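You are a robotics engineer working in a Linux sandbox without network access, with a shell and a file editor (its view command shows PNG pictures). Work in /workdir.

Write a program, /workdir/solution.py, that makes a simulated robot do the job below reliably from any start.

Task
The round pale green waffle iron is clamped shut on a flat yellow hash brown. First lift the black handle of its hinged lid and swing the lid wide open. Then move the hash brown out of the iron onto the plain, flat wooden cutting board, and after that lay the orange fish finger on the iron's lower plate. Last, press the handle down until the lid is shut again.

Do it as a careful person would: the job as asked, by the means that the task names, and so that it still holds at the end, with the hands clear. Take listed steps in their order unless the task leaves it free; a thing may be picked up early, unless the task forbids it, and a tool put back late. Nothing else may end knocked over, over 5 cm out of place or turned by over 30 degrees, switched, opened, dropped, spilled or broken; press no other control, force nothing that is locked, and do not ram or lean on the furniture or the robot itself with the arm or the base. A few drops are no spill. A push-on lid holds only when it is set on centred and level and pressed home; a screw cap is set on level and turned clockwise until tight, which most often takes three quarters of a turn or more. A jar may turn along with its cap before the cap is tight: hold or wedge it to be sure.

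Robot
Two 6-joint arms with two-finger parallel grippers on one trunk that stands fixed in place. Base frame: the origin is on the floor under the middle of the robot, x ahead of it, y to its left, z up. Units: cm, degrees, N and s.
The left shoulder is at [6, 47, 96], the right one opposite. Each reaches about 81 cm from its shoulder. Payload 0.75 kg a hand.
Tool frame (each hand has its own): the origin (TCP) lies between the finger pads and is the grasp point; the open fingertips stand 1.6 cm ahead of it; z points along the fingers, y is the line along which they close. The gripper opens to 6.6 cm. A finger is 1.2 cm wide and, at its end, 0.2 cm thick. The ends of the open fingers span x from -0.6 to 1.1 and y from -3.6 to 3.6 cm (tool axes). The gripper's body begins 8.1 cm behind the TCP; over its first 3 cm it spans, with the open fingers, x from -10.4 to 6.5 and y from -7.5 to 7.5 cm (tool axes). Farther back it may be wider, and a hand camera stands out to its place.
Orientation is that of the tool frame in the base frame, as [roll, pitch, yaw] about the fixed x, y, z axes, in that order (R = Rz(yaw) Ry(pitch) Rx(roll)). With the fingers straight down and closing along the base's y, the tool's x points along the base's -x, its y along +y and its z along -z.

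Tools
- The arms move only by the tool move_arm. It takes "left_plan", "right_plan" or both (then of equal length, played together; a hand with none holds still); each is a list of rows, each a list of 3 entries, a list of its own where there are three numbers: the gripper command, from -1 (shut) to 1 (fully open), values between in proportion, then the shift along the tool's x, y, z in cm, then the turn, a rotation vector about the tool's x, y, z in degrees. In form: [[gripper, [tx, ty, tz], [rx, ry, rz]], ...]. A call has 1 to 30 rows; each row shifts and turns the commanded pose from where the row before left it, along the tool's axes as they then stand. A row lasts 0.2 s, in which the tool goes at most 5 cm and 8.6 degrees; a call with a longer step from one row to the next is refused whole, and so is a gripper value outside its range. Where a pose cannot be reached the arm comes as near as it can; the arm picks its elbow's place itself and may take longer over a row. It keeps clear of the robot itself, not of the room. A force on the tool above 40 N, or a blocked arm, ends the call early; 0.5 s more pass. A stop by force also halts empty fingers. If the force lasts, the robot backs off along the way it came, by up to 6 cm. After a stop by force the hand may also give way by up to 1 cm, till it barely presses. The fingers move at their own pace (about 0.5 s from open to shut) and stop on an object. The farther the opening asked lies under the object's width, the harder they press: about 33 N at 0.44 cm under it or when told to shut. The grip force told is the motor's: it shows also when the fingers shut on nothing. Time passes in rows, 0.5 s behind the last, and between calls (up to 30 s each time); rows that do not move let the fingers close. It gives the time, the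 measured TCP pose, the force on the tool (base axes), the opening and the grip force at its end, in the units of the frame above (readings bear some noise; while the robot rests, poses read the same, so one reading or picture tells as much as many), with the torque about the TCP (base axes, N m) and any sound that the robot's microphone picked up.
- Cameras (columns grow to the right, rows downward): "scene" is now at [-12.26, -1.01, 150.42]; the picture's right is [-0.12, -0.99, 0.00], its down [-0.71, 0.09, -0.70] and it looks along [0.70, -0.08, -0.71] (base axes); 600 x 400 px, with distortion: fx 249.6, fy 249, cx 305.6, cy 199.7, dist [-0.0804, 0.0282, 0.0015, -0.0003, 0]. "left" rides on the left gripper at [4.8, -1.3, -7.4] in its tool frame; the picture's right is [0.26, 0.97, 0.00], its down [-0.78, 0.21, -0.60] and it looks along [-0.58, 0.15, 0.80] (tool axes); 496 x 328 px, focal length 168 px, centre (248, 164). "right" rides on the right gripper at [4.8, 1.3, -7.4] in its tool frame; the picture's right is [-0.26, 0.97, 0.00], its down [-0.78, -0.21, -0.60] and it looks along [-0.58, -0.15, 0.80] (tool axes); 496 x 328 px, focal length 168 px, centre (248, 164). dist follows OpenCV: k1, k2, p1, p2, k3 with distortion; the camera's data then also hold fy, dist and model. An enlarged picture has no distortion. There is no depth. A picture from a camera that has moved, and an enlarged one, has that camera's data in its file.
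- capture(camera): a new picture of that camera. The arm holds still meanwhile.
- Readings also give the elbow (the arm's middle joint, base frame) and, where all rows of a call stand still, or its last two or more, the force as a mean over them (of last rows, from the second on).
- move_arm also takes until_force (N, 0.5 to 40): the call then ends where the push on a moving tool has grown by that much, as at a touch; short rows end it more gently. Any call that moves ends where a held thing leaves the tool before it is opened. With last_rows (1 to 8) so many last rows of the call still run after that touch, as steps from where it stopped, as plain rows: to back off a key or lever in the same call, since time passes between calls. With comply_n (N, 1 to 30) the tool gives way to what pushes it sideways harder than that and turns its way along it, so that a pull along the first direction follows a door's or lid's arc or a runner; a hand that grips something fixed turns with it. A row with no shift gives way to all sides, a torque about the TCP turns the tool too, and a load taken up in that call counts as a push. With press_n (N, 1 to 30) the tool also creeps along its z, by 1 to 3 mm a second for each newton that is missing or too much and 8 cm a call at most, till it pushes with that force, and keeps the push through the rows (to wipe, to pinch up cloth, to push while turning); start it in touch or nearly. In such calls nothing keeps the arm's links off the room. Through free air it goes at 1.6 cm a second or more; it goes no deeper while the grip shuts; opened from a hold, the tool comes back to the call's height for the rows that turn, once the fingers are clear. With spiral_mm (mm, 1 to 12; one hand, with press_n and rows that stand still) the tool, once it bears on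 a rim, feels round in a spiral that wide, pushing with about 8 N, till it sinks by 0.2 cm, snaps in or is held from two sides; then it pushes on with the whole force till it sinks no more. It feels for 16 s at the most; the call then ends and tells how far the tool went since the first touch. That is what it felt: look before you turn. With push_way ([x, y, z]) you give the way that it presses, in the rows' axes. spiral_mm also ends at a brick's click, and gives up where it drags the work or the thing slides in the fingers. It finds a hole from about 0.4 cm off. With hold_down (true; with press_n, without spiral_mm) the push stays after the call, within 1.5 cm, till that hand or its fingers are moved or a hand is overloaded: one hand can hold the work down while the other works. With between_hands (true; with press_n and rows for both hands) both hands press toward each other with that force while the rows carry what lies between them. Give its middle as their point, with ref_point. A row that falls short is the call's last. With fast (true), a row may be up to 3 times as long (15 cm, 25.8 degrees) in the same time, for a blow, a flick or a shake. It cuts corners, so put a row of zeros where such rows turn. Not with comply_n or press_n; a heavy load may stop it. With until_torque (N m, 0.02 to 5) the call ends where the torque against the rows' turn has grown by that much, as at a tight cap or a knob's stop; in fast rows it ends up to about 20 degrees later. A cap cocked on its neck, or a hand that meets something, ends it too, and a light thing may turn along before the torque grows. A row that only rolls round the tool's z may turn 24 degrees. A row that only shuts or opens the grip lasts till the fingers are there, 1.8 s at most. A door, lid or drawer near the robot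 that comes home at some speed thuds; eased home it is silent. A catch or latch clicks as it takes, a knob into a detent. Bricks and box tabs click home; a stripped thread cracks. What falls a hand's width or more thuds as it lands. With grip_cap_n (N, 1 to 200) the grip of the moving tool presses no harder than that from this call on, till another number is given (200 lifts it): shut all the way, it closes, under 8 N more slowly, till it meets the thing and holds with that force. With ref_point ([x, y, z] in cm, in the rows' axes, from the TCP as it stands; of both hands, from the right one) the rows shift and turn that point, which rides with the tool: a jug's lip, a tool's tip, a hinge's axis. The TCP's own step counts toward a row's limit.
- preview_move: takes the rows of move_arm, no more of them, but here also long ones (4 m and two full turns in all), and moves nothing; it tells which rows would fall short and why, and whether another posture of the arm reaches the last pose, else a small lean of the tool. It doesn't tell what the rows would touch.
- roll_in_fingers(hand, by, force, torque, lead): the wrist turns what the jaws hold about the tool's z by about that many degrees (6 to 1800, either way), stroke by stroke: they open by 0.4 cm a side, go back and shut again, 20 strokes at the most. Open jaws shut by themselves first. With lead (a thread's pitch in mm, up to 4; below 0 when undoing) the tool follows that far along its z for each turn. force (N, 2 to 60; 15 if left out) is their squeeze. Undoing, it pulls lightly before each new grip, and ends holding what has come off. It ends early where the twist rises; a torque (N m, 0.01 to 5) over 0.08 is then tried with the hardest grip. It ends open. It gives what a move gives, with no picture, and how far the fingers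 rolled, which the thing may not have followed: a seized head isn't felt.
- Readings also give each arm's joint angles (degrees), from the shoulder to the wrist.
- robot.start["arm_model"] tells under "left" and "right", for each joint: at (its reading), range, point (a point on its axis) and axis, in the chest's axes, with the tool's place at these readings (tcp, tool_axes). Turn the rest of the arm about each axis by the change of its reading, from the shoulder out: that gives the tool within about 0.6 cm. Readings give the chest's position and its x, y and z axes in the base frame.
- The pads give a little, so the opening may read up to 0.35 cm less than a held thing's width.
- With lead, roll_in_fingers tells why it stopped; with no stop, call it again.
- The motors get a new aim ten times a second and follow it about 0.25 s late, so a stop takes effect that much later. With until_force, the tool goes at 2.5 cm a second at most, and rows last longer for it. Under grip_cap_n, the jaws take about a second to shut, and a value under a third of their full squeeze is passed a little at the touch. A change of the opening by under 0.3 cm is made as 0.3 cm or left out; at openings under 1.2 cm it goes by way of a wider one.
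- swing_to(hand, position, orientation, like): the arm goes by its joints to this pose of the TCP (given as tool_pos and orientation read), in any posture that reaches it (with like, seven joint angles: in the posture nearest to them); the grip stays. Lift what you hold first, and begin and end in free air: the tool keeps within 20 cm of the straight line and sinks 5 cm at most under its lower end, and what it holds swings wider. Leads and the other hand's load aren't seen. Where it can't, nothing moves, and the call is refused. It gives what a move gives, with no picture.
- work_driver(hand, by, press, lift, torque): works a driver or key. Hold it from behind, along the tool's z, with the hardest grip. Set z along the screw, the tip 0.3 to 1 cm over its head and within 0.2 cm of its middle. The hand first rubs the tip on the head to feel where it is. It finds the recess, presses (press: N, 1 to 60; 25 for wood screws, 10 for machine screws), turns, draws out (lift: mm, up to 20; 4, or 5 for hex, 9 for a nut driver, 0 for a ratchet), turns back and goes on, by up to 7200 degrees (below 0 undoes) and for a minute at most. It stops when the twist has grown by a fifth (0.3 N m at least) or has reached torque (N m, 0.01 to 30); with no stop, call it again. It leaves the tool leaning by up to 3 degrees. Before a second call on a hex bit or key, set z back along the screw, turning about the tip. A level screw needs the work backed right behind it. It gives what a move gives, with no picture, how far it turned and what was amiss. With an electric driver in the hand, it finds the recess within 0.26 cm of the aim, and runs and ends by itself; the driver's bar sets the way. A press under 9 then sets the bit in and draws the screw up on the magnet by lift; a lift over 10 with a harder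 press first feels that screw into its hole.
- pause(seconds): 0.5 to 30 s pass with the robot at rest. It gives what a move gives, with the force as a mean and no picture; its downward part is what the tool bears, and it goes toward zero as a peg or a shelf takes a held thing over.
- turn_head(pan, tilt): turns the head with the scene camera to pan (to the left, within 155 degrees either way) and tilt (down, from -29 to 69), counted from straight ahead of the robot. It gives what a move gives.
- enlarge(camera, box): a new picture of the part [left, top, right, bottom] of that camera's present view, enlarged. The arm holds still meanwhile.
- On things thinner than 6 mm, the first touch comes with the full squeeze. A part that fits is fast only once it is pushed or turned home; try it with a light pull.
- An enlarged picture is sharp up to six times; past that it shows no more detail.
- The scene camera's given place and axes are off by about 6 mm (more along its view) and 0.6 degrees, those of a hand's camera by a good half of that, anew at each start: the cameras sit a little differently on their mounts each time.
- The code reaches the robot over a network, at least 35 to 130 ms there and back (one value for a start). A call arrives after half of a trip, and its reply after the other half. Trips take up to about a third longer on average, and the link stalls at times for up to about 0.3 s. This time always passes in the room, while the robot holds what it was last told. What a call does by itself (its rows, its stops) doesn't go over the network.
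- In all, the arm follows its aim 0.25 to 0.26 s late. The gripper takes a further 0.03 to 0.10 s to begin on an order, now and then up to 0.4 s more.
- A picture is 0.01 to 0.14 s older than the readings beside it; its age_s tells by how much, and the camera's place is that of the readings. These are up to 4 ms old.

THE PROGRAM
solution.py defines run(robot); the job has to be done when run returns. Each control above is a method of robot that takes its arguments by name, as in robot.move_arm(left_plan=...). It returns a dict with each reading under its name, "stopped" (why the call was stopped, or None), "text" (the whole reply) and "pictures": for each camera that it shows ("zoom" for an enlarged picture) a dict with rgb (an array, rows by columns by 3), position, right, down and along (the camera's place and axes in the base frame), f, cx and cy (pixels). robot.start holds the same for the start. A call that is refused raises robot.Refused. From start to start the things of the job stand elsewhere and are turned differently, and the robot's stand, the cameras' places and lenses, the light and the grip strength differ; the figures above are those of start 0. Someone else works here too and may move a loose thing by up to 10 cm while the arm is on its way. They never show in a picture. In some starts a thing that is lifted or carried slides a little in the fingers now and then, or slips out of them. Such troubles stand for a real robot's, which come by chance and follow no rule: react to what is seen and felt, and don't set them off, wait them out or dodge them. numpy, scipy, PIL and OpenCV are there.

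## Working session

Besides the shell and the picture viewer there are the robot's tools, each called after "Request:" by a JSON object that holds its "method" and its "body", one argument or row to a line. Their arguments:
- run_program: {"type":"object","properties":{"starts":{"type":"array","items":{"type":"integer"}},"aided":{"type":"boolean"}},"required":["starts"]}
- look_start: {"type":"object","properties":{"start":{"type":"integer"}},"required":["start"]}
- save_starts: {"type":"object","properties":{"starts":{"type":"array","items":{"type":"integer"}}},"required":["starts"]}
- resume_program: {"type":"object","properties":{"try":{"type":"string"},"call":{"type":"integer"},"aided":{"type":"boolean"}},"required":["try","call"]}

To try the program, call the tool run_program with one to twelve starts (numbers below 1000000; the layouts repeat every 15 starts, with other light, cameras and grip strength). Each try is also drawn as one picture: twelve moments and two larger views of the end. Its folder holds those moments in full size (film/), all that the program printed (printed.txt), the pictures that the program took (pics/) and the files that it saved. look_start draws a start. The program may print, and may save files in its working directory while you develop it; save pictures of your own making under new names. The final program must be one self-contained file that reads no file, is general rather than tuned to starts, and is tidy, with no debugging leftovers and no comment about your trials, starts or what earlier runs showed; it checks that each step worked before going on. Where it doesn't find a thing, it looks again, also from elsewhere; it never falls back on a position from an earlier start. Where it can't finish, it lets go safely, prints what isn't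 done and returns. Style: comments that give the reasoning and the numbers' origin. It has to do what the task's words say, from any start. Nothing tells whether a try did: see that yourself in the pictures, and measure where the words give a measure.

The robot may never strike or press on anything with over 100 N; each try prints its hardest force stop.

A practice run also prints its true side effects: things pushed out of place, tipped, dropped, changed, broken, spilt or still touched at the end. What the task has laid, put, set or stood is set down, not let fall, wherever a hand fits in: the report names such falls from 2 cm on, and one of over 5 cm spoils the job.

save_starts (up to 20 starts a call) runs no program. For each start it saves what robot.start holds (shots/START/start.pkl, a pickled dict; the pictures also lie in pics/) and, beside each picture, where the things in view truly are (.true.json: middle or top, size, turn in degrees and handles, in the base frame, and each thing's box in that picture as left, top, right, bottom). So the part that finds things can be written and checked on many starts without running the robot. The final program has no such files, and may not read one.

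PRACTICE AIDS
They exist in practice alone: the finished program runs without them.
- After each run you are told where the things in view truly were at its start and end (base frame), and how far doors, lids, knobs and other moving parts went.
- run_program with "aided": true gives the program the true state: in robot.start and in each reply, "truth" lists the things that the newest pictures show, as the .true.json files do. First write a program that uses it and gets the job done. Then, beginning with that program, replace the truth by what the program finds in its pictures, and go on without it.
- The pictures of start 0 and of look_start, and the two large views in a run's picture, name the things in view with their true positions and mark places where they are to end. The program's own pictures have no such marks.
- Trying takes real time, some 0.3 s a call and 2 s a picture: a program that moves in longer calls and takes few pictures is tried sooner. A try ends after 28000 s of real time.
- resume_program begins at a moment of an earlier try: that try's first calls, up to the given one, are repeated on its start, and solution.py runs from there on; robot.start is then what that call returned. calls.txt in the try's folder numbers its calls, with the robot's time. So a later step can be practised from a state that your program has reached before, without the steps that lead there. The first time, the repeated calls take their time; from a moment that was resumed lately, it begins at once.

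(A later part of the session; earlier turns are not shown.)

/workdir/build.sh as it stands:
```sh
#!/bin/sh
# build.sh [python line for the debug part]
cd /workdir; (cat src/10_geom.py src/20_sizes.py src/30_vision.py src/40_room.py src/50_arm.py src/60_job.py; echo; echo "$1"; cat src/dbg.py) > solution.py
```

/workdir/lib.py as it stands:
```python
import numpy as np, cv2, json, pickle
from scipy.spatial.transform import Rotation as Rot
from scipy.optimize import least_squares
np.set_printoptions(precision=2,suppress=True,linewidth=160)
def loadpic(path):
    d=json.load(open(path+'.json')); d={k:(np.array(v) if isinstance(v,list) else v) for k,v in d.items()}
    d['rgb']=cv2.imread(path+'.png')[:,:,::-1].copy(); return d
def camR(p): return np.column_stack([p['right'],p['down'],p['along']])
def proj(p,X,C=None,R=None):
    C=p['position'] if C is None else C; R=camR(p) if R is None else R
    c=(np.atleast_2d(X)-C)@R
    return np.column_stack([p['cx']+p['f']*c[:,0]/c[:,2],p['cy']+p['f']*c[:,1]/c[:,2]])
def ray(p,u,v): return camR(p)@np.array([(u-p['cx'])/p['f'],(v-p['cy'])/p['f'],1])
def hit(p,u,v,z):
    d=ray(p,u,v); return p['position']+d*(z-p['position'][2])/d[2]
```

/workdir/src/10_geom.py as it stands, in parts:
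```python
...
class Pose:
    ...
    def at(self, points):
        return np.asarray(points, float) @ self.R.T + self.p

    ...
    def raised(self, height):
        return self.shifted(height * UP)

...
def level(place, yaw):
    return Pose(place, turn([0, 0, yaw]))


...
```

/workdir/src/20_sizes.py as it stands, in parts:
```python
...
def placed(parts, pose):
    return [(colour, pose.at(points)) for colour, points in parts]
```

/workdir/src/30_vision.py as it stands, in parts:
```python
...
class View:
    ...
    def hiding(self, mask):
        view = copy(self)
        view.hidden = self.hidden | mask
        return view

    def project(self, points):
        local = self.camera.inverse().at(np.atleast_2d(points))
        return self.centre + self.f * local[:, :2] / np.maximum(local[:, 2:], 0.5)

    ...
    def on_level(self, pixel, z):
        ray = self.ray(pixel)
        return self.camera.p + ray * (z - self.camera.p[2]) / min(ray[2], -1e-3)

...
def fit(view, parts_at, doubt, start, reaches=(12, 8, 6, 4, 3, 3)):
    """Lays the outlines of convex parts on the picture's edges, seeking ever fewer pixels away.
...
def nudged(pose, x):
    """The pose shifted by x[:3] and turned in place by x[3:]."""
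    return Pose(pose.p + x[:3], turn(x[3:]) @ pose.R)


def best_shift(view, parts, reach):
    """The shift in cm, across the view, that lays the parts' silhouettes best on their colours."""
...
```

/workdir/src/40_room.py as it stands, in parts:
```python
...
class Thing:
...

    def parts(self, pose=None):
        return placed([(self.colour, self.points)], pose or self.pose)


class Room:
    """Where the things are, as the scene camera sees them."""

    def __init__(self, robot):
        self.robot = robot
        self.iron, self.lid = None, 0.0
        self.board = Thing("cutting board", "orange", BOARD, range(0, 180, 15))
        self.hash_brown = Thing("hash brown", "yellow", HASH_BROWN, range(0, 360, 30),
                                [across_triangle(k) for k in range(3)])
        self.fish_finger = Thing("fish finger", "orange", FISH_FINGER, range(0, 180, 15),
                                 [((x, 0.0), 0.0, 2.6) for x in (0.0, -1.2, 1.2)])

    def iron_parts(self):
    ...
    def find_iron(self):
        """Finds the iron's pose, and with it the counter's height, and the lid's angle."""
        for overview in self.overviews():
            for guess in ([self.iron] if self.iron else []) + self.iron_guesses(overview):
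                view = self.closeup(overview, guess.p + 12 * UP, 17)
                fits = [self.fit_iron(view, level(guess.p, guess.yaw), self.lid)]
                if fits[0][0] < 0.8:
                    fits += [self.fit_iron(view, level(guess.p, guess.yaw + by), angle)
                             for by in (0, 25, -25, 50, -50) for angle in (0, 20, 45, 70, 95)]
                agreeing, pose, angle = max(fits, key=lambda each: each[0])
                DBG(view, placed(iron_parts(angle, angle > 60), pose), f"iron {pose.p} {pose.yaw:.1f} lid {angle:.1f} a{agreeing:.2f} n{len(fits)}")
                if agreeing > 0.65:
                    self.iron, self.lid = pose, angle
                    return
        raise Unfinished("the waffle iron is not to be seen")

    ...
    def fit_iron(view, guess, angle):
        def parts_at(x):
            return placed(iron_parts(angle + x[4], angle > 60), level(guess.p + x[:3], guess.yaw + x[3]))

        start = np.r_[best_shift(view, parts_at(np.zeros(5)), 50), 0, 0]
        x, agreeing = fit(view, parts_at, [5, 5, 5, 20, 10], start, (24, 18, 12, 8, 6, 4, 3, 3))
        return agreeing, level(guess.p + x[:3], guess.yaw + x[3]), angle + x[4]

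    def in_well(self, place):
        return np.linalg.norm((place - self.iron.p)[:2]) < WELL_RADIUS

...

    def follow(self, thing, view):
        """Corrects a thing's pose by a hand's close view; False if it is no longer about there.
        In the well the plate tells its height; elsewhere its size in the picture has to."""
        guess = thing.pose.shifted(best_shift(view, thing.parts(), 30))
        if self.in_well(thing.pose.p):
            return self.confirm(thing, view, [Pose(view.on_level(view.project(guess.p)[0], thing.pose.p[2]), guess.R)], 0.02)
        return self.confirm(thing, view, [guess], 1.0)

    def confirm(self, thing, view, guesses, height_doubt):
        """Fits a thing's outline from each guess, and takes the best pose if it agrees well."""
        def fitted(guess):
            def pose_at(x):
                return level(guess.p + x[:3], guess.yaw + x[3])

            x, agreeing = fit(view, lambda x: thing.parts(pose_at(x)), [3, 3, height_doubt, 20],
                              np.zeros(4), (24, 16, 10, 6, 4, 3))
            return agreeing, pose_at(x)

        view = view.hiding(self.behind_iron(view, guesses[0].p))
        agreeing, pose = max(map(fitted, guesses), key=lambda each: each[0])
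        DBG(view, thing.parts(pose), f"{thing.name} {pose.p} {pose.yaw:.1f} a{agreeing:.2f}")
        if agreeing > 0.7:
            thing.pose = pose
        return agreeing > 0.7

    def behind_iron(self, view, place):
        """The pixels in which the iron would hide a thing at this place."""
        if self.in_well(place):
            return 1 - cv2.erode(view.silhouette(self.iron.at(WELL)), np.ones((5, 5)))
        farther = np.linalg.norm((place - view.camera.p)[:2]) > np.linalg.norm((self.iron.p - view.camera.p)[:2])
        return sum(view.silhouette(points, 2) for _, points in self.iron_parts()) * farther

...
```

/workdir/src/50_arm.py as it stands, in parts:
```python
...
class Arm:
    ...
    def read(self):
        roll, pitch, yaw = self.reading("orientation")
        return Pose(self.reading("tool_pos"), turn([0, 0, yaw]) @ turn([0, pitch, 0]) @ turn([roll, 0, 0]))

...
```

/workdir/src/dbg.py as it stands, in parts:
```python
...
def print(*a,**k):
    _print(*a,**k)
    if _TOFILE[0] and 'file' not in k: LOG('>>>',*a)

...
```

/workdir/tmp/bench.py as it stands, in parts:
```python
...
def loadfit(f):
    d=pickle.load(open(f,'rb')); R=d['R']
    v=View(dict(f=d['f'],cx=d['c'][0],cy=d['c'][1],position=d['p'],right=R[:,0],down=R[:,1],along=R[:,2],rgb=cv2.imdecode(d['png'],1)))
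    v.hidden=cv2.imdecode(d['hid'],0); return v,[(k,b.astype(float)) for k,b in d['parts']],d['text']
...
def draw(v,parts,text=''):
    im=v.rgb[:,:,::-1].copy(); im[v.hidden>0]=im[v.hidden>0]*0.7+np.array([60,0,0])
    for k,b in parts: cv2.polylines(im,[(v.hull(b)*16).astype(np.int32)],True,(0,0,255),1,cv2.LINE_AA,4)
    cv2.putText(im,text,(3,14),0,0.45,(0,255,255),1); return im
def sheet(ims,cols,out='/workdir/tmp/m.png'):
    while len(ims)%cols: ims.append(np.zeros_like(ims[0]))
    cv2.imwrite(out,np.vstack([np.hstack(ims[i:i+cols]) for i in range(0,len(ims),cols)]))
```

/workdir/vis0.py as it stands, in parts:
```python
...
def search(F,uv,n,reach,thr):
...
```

View /workdir/tmp/m.jpg

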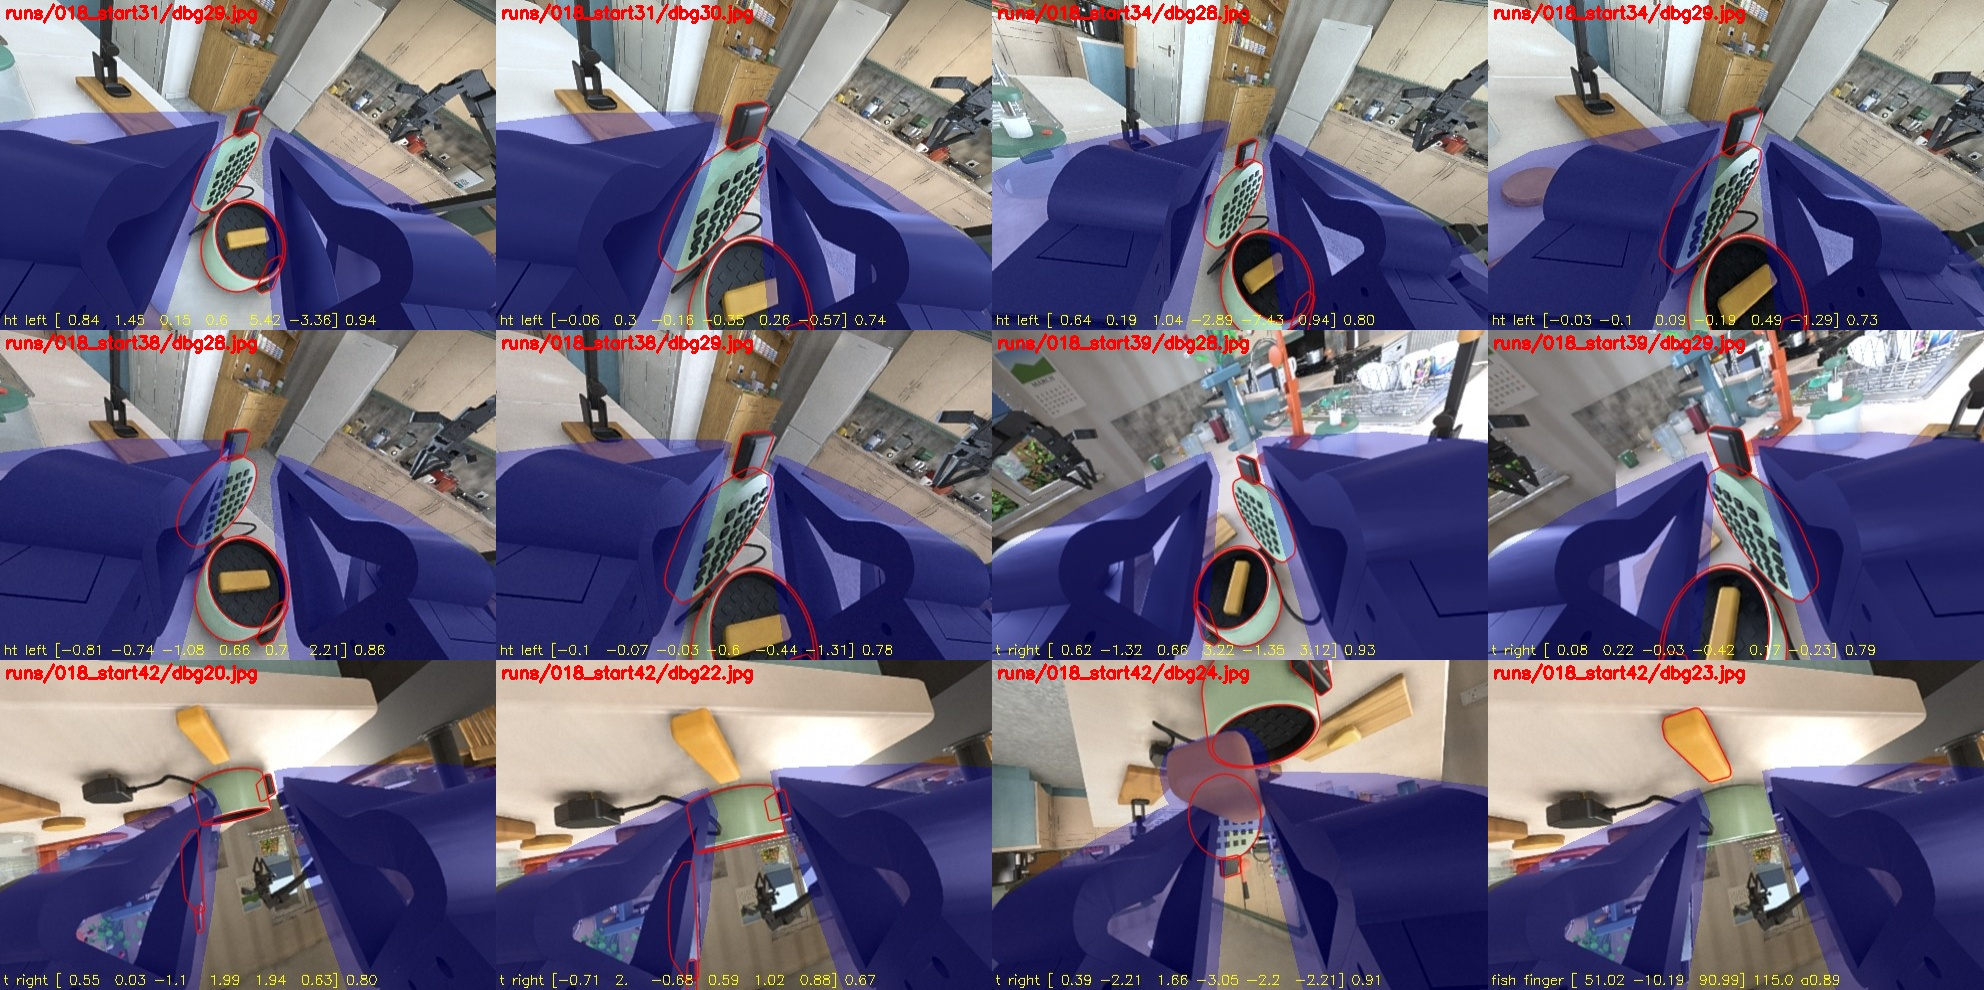

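```bash
cd /workdir; cat > tmp/place.py <<'E'
import sys,re,glob,numpy as np
np.set_printoptions(precision=1,suppress=True)
for d in sorted(sum([glob.glob(f'runs/{n}_start*') for n in sys.argv[1:]],[])):
    L=open(d+'/log.txt').read().split('\n'); last={}; out=[]; 
    for i,l in enumerate(L):
        m=re.search(r'dbg\d+ (iron|cutting board|hash brown|fish finger) \[(.*?)\]',l)
        if m:
            last[m[1]]=np.array(m[2].split(),float); lastk=m[1]
            if m[1]=='hash brown' and 'cutting board' in last and np.linalg.norm(last[m[1]]-last['cutting board'])<5 and 'h' not in ''.join(out)[:0]+' '.join(o[0] for o in out): out.append(f"h{(last[m[1]]-last['cutting board'])[:2]}")
            if m[1]=='fish finger' and np.linalg.norm((last[m[1]]-last['iron'])[:2])<5: out.append(f"f{(last[m[1]]-last['iron'])[:2]}")
        m=re.search(r'p\[(.*?)\].* w([\d.]+)/([\d.]+)',l)
        if m:
            w=float(m[2]); p=np.array(m[1].split(),float)
            if 'pw' in last and last['pw']-w>0.5 and float(m[3])>1 and float(m[3])<10: out.append(f"dz{last['pp'][2]-last[lastk][2]:.2f}>{p[2]-last[lastk][2]:.2f}")
            last['pw']=w; last['pp']=p
    print(d[5:],' '.join(out))
E
python3 tmp/place.py 016 017 018 019
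```

```text
016_start12 dz2.39>2.21 h[ 0.2 -0.3] dz2.18>2.07 f[0.  0.2]
016_start13 dz2.08>1.84 h[0.5 0. ] dz2.19>2.19 f[-0.1  0.1]
016_start16 
016_start20 
016_start25 dz2.04>1.80 h[ 0.2 -0.7] dz2.05>1.98 f[-0.4 -0.1]
016_start9 dz2.01>2.10 h[ 0.4 -0.1] dz2.49>2.41 f[ 0.2 -0.2]
017_start16 dz1.92>1.80 h[0.1 0.1] dz1.93>1.94 f[-0.5  0. ]
017_start18 dz2.09>1.85 h[0.5 0.3] dz2.05>1.91 f[-0.1  0.1]
017_start19 dz2.24>1.78 dz1.87>1.72 h[0.8 0.2] dz2.20>2.21 f[-0.1 -0.5]
017_start20 dz1.88>1.78 h[ 0.2 -0.4] dz2.08>2.07 f[-0.4 -0.2]
017_start22 dz2.49>2.09 h[-0.1  0.5] dz2.06>1.94 f[ 0.3 -0.2]
017_start23 dz2.07>1.87 h[ 0.  -0.6] dz1.94>1.78 f[0.2 0. ]
017_start25 dz2.13>1.92 h[-0.  -0.6] dz2.05>1.93 f[-0.3 -0.2]
017_start26 dz2.02>1.94 h[0.5 0.4] dz2.06>1.98 f[ 0.5 -0.2]
018_start31 dz1.83>1.71 h[-0.   0.3] dz1.84>1.92 f[-0.1 -0.2]
018_start32 dz1.81>1.81 h[-0.3 -0.2] dz1.85>1.85 f[0.1 0.1]
018_start33 dz2.18>2.02 h[0.3 0.4] dz1.88>1.87 f[-0.1  0. ]
018_start34 dz2.20>2.15 h[0.2 0.3] dz2.12>1.96 f[ 0.2 -0.1]
018_start35 dz2.41>2.38 h[-0.3 -0.5] dz2.01>2.07 f[-0.4  0. ]
018_start36 dz1.97>1.79 h[0.4 0.6] dz2.03>1.96 dz1.96>1.97 f[ 0. -0.]
018_start37 dz2.40>2.24 h[0.7 0.4] dz1.91>1.71 f[ 0.5 -0.4]
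018_start38 h[-0.2 -0.5] dz1.73>1.72 f[-0.   0.3]
018_start39 dz1.89>1.93 h[0.  0.1] dz1.81>1.66 f[ 0.4 -0.4]
018_start42 dz1.95>1.82 h[0.1 0.1] dz1.62>1.43 f[-0.1  0. ]
019_start45 dz1.84>1.80
019_start46 dz1.75>1.74 dz1.85>1.74 h[0.1 0.1] dz1.67>1.74 dz1.89>1.90 f[ 0.3 -0. ]
019_start47 dz1.96>1.93 dz3.16>3.20 dz2.17>1.86 h[-0.  -0.3] dz2.05>2.04 dz1.96>1.93 f[-0.1 -0.2]
019_start48 dz1.90>1.79
019_start49 dz1.79>1.78 dz2.32>1.90 dz1.84>1.58 h[0.5 0. ] dz1.86>1.83 dz1.87>1.85 f[ 0.1 -0.1]
019_start50 dz2.23>2.02 dz2.00>1.96 h[-0.  -0.5] dz1.87>1.88 dz1.77>1.73 f[-0.3  0.3]
019_start51 dz1.81>1.80 dz1.93>1.76 h[ 0.3 -0.4] dz2.00>1.96 dz1.79>1.76 f[-0.  -0.1]
```

```bash
cd /workdir; cat tmp/bench.py; cat tmp/inhand.py; grep -n -i -B3 -A3 "slipped\|left the tool\|stopped" runs/019_start49/log.txt runs/017_start19/log.txt | sed -e 's/  */ /g' -e 's/ iron \[[^]]*\] [-0-9.]* t[0-9]*//' | cut -c1-260 | head -30
```

```text
import sys,re,glob,pickle; sys.path.insert(0,'/workdir')
exec(open('/workdir/solution.py').read())
from lib import loadpic
def loadfit(f):
    d=pickle.load(open(f,'rb')); R=d['R']
    v=View(dict(f=d['f'],cx=d['c'][0],cy=d['c'][1],position=d['p'],right=R[:,0],down=R[:,1],along=R[:,2],rgb=cv2.imdecode(d['png'],1)))
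    v.hidden=cv2.imdecode(d['hid'],0); return v,[(k,b.astype(float)) for k,b in d['parts']],d['text']
class R_: pass
def arms_of(run):
    rb=R_(); rb.start=pickle.load(open('/workdir/shots/0/start.pkl','rb')); out={}
    for side in ('left','right'):
        a=Arm(rb,side); rb.start['pictures'][side]['rgb']=loadpic(f'{run}/pics/000_{side}')['rgb']; a.calibrate_camera(); out[side]=a
    return out
def draw(v,parts,text=''):
    im=v.rgb[:,:,::-1].copy(); im[v.hidden>0]=im[v.hidden>0]*0.7+np.array([60,0,0])
    for k,b in parts: cv2.polylines(im,[(v.hull(b)*16).astype(np.int32)],True,(0,0,255),1,cv2.LINE_AA,4)
    cv2.putText(im,text,(3,14),0,0.45,(0,255,255),1); return im
def sheet(ims,cols,out='/workdir/tmp/m.png'):
    while len(ims)%cols: ims.append(np.zeros_like(ims[0]))
    cv2.imwrite(out,np.vstack([np.hstack(ims[i:i+cols]) for i in range(0,len(ims),cols)]))
exec(open('/workdir/tmp/bench.py').read())
room=Room(None); ims=[]
for run in sorted(glob.glob(f'runs/{sys.argv[1]}_start*')):
    arms=arms_of(run); L=open(run+'/log.txt').read().split('\n'); plan=None
    for l in L:
        if 'plan' in l and 'score' in l: plan=l.split(); n=0; pl=l
        elif plan and 'sight' in l:
            n+=1
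            if n==3:
                food=room.hash_brown if plan[1]=='hash' else room.fish_finger; arm=arms[plan[3]]; lean=float(plan[11])
                pad=np.array(re.search(r'pad \[([^]]*)\]',pl)[1].split(),float)
                middle,heading,width=min(food.holds,key=lambda h:np.linalg.norm(h[0]-pad[:2]))
                if food is room.hash_brown and abs(wrap(heading-float(plan[7])))>90: heading+=180
                R=attitude(heading,lean); grip=Pose(pad-R@PAD,R)
                v,_,_=loadfit(f'{run}/fit{l.split()[0][3:]}.pkl'); v.camera=arm.mount; v.hidden[:]=0
                for side in (1,-1): v.hidden|=v.silhouette(finger(width-0.2,side,FINGER,0.1))
                v.camera=grip@arm.mount
                at=lambda x: nudged(Pose(pad,np.eye(3)),x)@Pose(-pad,np.eye(3))
                x,a=fit(v,lambda x:food.parts(at(x)),[.7,.7,.7,5,5,5],np.zeros(6),(16,12,8,6,4,3))
                print(run[5:],plan[1],lean,x,round(a,2)); ims.append(draw(v,food.parts(at(x)),f'{run[9:]} {a:.2f}')[60:260,120:400])
            if n>=3: plan=None
sheet(ims,6)
runs/019_start49/log.txt-72-112.1 l p[44.12 4.28 98.16] c-r[ 0.04 0.09 -0.59] F9 w6.6/0.0 q 66 -11 59 lid 97.9 h [46.0, 4.2, 96.6] -90.0 t0 f [39.4, -12.8, 91.8] 30.0 t0 
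runs/019_start49/log.txt-73-114.3 l p[44.16 4.31 97.74] c-r[ 0. 0.06 -0.17] F6 w5.38/3.3 q 66 -11 58 lid 97.9 h [46.1, 4.4, 96.6] -90.0 t0 f [39.4, -12.8, 91.8] 30.0 t0 
runs/019_start49/log.txt-74-116.1 l p[ 43.43 4.61 101.28] c-r[-0.23 -0.09 2.94] F9 w5.35/8.6 q 62 -10 65 lid 97.9 h [45.5, 4.6, 100.2] -94.0 t8 f [39.4, -12.8, 91.8] 30.0 t0 
runs/019_start49/log.txt:75:119.0 l p[ 38.7 17.95 104.72] c-r[0. 0. 0.] F6 w2.83/0.0 q 96 -8 57 lid 97.9 h [42.7, 11.4, 91.8] -97.0 t0 f [39.4, -12.8, 91.8] 30.0 t0 stopped in row 8 (left hand): the held thing left the tool; the commanded pose is now the measu
runs/019_start49/log.txt-76-120.5 l p[ 38.67 17.84 104.74] c-r[ 0.03 0.11 -0.02] F5 w6.6/0.1 q 96 -7 57 lid 97.9 h [42.7, 11.4, 91.8] -97.0 t0 f [39.4, -12.8, 91.8] 30.0 t0 
runs/019_start49/log.txt:77:>>> Trying again: the left arm stopped: stopped in row 8 (left hand): the held thing left the tool; the commanded pose is now the measured one
runs/019_start49/log.txt-78-122.5 l p[ 36.05 19.46 112.42] c-r[-0.28 0.16 1.18] F10 w6.6/0.1 q 88 -7 69 lid 97.9 h [42.7, 11.4, 91.8] -97.0 t0 f [39.4, -12.8, 91.8] 30.0 t0 
runs/019_start49/log.txt-79-125.1 l p[ 29.89 47.07 116.23] c-r[0.2 0.03 0.07] F16 w6.6/0.0 q 90 3 107 lid 97.9 h [42.7, 11.4, 91.8] -97.0 t0 f [39.4, -12.8, 91.8] 30.0 t0 
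runs/019_start49/log.txt-80- dbg21 iron [46.05 2.41 91. ] -0.2 lid 97.3 a0.95 n1
--
runs/017_start19/log.txt-47-79.3 l p[ 44.57 2.57 102.07] c-r[ 0.34 -0.13 0.46] F23 w6.59/0.1 q 62 -14 58 lid 97.4 h [47.3, 2.0, 96.6] -90.0 t0 f [39.4, -12.8, 91.8] 30.0 t0 
runs/017_start19/log.txt-48-81.0 l p[45.35 2.25 99.86] c-r[ 0.05 0.06 -0.36] F9 w6.59/0.0 q 63 -14 55 lid 97.4 h [47.3, 2.0, 96.6] -90.0 t0 f [39.4, -12.8, 91.8] 30.0 t0 
runs/017_start19/log.txt-49-83.5 l p[45.44 2.37 99.4 ] c-r[-0.04 -0.06 0.1 ] F9 w5.32/4.6 q 64 -14 54 lid 97.5 h [47.5, 2.3, 96.6] -90.0 t0 f [39.4, -12.8, 91.8] 30.0 t0 
runs/017_start19/log.txt:50:86.3 l p[ 44.46 2.37 103.76] c-r[0. 0. 0.] F21 w2.62/0.1 q 59 -13 61 lid 97.5 h [47.0, 2.4, 96.6] -91.0 t0 f [39.4, -12.8, 91.8] 30.0 t0 stopped in row 5 (left hand): the held thing left the tool; the commanded pose is now the measu
runs/017_start19/log.txt-51-87.7 l p[ 44.43 2.38 103.75] c-r[ 0.03 -0.01 0.01] F10 w6.57/0.0 q 59 -13 61 lid 97.5 h [47.0, 2.4, 96.6] -91.0 t0 f [39.4, -12.8, 91.8] 30.0 t0 
runs/017_start19/log.txt:52:>>> Trying again: the left arm stopped: stopped in row 5 (left hand): the held thing left the tool; the commanded pose is now the measured one
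runs/017_start19/log.txt-53-89.6 l p[ 41.52 4.37 111.09] c-r[-0.33 0.1 1.79] F10 w6.57/0.1 q 58 -12 69 lid 97.5 h [47.0, 2.4, 96.6] -91.0 t0 f [39.4, -12.8, 91.8] 30.0 t0 
runs/017_start19/log.txt-54-93.0 l p[ 30.3 46.9 115.34] c-r[-0.51 0.03 0.52] F12 w6.57/0.1 q 95 4 102 lid 97.5 h [47.0, 2.4, 96.6] -91.0 t0 f [39.4, -12.8, 91.8] 30.0 t0 
runs/017_start19/log.txt-55- dbg14 iron [46.11 2.4 92.58] -0.3 lid 97.3 a0.96 n1
```

```bash
cd /workdir; python3 - <<'E'
import re
def sub(f,a,b):
    s=open(f).read(); assert s.count(a)==1,(f,a,s.count(a)); open(f,'w').write(s.replace(a,b))
f='src/40_room.py'
sub(f,'''    def parts(self, pose=None):
        return placed([(self.colour, self.points)], pose or self.pose)
''','''    def parts(self, pose=None):
        return placed([(self.colour, self.points)], pose or self.pose)

    def bottom(self, pose=None):
        return (pose or self.pose).at(self.points)[:, 2].min()

    def fitted(self, view, guess, start, height_doubt, tilt_doubt):
        """How well the outline agrees, and the pose. A tilted thing still rests on its lowest point."""
        def pose_at(x):
            pose = nudged(guess, x)
            return pose.raised(self.bottom(guess) + x[2] - self.bottom(pose))

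        x, agreeing = fit(view, lambda x: self.parts(pose_at(x)), [3, 3, height_doubt, tilt_doubt, tilt_doubt, 20],
                          start, (24, 16, 10, 6, 4, 3))
        return agreeing, pose_at(x)
''')
sub(f,'''                if fits[0][0] < 0.8:''','''                if fits[0][0] < 0.9:''')
sub(f,'''        return agreeing, level(guess.p + x[:3], guess.yaw + x[3]), angle + x[4]
''','''        angle += x[4]
        return agreeing * (-3 < angle < 104), level(guess.p + x[:3], guess.yaw + x[3]), angle
''')
s=open(f).read(); i=s.index('    def follow('); j=s.index('    def behind_iron(')
s=s[:i]+'''    def follow(self, thing, view):
        """Corrects a thing's pose by a hand's close view; False if it is no longer about there.
        In the well the plate tells its height; elsewhere its size in the picture has to."""
        pixel = view.project(thing.pose.p + best_shift(view, thing.parts(), 30))[0]
        place = view.on_level(pixel, thing.pose.p[2])
        guess = level(np.r_[place[:2], thing.bottom()], thing.pose.yaw)
        return self.confirm(thing, view, [guess], 0.02 if self.in_well(place) else 1.0)

    def confirm(self, thing, view, guesses, height_doubt):
        """Fits a thing's outline from each level guess, and takes the best pose if it agrees well.
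        Food that has fallen may lean on something; that is believed only if it fits clearly better."""
        view = view.hiding(self.behind_iron(view, guesses[0].p))
        fits = [thing.fitted(view, guess, np.zeros(6), height_doubt, 0.01) for guess in guesses]
        agreeing, pose = max(fits, key=lambda each: each[0])
        if thing.holds and agreeing < 0.9:
            for tilt in product((-20, 0, 20), repeat=2):
                better, tilted = thing.fitted(view, level(pose.p, pose.yaw), np.r_[0, 0, 0, tilt, 0], height_doubt, 20)
                fits.append((better - 0.1, tilted))
            agreeing, pose = max(fits, key=lambda each: each[0])
        DBG(view, thing.parts(pose), f"{thing.name} {pose.p} {pose.yaw:.1f} t{np.degrees(np.arccos(pose.R[2,2].clip(-1,1))):.0f} a{agreeing:.2f}")
        if agreeing > 0.7:
            thing.pose = pose
        return agreeing > 0.7

'''+s[j:]
open(f,'w').write(s)
E
./build.sh; cat > tmp/tilt.py <<'E'
exec(open('/workdir/tmp/bench.py').read())
import time
ims=[]
def DBG(v,parts,text): ims.append(cv2.resize(draw(v,parts,tag+text[10:]),(496,328))); print(tag,text)
for run,ns in (('019_start48',(16,17,18,20,22,25,33,34)),('019_start50',range(16,32)),('019_start51',range(16,34)),('019_start45',(16,23,24,25))):
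    L=open(f'runs/{run}/log.txt').read()
    for n in ns:
        v,parts,text=loadfit(f'runs/{run}/fit{n:02d}.pkl')
        if not text.startswith('hash'): continue
        room=Room(None); m=re.findall(r'dbg(\d+) iron \[(.*?)\] (\S+) lid (\S+)',L); m=[a for a in m if int(a[0])<n][-1]
        room.iron=level(np.array(m[1].split(),float),float(m[2])); room.lid=float(m[3])
        m=re.match(r'hash brown \[(.*?)\] (\S+)',text); p=np.array(m[1].split(),float); tag=f'{run[9:]}.{n} '
        if np.hypot(*(p-room.iron.p)[:2])>25 and n>18: continue
        t=time.time(); print('   ',text); room.confirm(room.hash_brown,v,[level(p,float(m[2]))],0.05 if v.rgb.shape[1]==600 or room.in_well(p) else 1.0)
sheet(ims,5)
E
python3 tmp/tilt.py; grep -h "DROP" -A1 runs/019_start5[01]/log.txt | cut -c1-220
```

```text
    hash brown [44.89  7.16 95.54] 132.5 a0.53
48.16  hash brown [43.54  6.82 98.05] 174.1 t67 a0.85
    hash brown [81.67 13.02 90.76] -23.5 a0.33
48.17  hash brown [79.61 13.37 91.76] -2.7 t23 a0.60
    hash brown [41.78 -7.85 90.76] -140.0 a0.27
48.18  hash brown [40.37 -7.82 92.6 ] -146.7 t62 a0.34
    hash brown [44.51  6.83 95.54] 132.4 a0.55
48.20  hash brown [44.18  6.94 96.93] 123.5 t31 a0.81
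    hash brown [45.45  7.38 95.54] 133.1 a0.51
48.22  hash brown [45.12  7.41 96.84] 127.3 t31 a0.75
    hash brown [45.1   6.32 95.55] -105.5 a0.48
48.25  hash brown [44.57  6.31 96.51] -113.3 t34 a0.69
    hash brown [36.62 19.09 91.95] 90.3 a0.69
48.33  hash brown [36.55 18.69 92.26] 90.0 t0 a0.69
    hash brown [ 39.85 -10.02  90.76] -83.7 a0.45
48.34  hash brown [37.99 -9.1  95.69] 4.8 t90 a0.79
    hash brown [42.14 14.48 90.08] 113.7 a0.64
50.17  hash brown [42.15 14.48 90.08] 113.7 t0 a0.64
    hash brown [79.6  11.73 90.08] 131.4 a0.29
50.18  hash brown [78.9  11.65 91.31] 148.7 t29 a0.52
    hash brown [42.34 14.45 90.08] 113.8 a0.65
50.21  hash brown [42.34 14.45 90.08] 113.8 t0 a0.65
    hash brown [ 35.35 -10.18  90.08] -91.4 a0.29
50.22  hash brown [ 32.57 -10.7   92.9 ] 170.5 t75 a0.39
    hash brown [41.96 14.61 90.07] 113.3 a0.66
50.23  hash brown [41.97 14.61 90.06] 113.4 t0 a0.66
    hash brown [42.11 14.46 90.08] 113.5 a0.64
50.24  hash brown [42.11 14.46 90.07] 113.5 t0 a0.64
    hash brown [42.52 13.43 90.08] -1.1 a1.00
50.27  hash brown [42.47 13.47 90.19] -0.9 t0 a1.00
    hash brown [42.06 12.8  90.05] 8.4 a0.80
50.29  hash brown [41.98 13.41 90.5 ] 5.1 t12 a0.90
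    hash brown [42.35 12.9  90.04] 6.5 a0.71
50.31  hash brown [42.25 13.45 90.44] 3.3 t12 a0.90
    hash brown [40.34 15.98 90.76] 8.0 a0.58
51.17  hash brown [39.54 15.89 91.6 ] 9.6 t16 a0.88
    hash brown [79.46 12.6  90.78] 136.6 a0.26
51.18  hash brown [78.73 12.4  92.09] 150.5 t30 a0.59
    hash brown [41.91 -9.18 90.78] 30.2 a0.27
51.19  hash brown [40.53 -9.5  94.14] -1.0 t97 a0.37
    hash brown [39.51 15.99 90.81] 124.6 a0.55
51.20  hash brown [38.89 15.83 91.46] 129.9 t11 a0.62
    hash brown [40.52 16.27 90.77] 7.7 a0.61
51.22  hash brown [39.68 16.13 91.62] 9.2 t16 a0.81
    hash brown [41.96 -8.99 90.78] 30.2 a0.25
51.24  hash brown [40.77 -9.13 94.56] -6.6 t99 a0.35
    hash brown [39.42 16.34 90.8 ] 123.7 a0.57
51.25  hash brown [38.81 16.1  91.48] 130.6 t12 a0.62
    hash brown [44.04 -7.28 90.78] 88.3 a0.27
51.27  hash brown [39.7  -9.38 93.59] -149.9 t105 a0.35
    hash brown [39.69 15.48 90.78] 6.9 a1.00
51.29  hash brown [39.66 15.49 90.86] 5.8 t0 a0.95
    hash brown [39.58 14.75 90.74] 15.2 a0.73
51.31  hash brown [39.42 15.58 91.32] 11.0 t16 a0.90
    hash brown [39.61 15.19 91.01] 15.2 a0.63
51.33  hash brown [39.41 15.84 91.42] 10.9 t16 a0.90
    hash brown [42.18 13.11 91.21] 12.0 a0.81
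45.16  hash brown [42.05 13.   91.42] 10.3 t3 a0.90
    hash brown [38.08 13.51 91.16] 61.3 a0.44
45.23  hash brown [37.36 12.61 94.04] -6.2 t88 a0.78
    hash brown [ 45.51 -12.73  91.16] -133.5 a0.34
45.25  hash brown [ 42.67 -12.15  92.93] -124.9 t33 a0.36
>>> DROP at [ 41.36  13.77 103.  ]
99.8 l p[ 41.35  13.78 103.01] c-r[-0.24  0.19  1.39] F12 w6.56/0.1 q 95 -4 50 lid 95.8 iron [47.3, 2.0, 94.6] -90.0 t0 h [42.0, 14.3, 92.5] -88.0 t13 f [34.8, -10.6, 91.8] 121.0 t0 
--
>>> DROP at [ 41.73   7.95 107.66]
218.1 l p[ 41.69   7.87 107.67] c-r[ 0.02 -0.16  0.28] F11 w3.81/0.0 q 81 5 53 lid 95.8 iron [47.3, 2.0, 94.6] -90.0 t0 h [43.9, 22.5, 93.0] -34.0 t0 f [40.0, 13.2, 92.5] -86.0 t171 
--
>>> DROP at [ 38.87  17.89 104.4 ]
89.3 l p[ 38.87  17.91 104.41] c-r[-0.12  0.22  1.1 ] F11 w6.6/0.0 q 101 -9 50 lid 97.0 iron [47.1, 2.0, 94.6] -90.0 t0 h [39.7, 15.5, 92.7] -78.0 t17 f [43.1, -8.6, 91.8] 178.0 t0 
--
>>> DROP at [ 41.51  -5.08 107.75]
204.1 r p[ 41.55  -5.08 107.81] c-r[0.02 0.05 0.26] F8 w3.8/0.0 q 80 -1 46 lid 97.0 iron [47.1, 2.0, 94.6] -90.0 t0 h [44.4, 22.7, 93.0] -150.0 t0 f [37.0, -8.6, 91.8] 20.0 t180 
```

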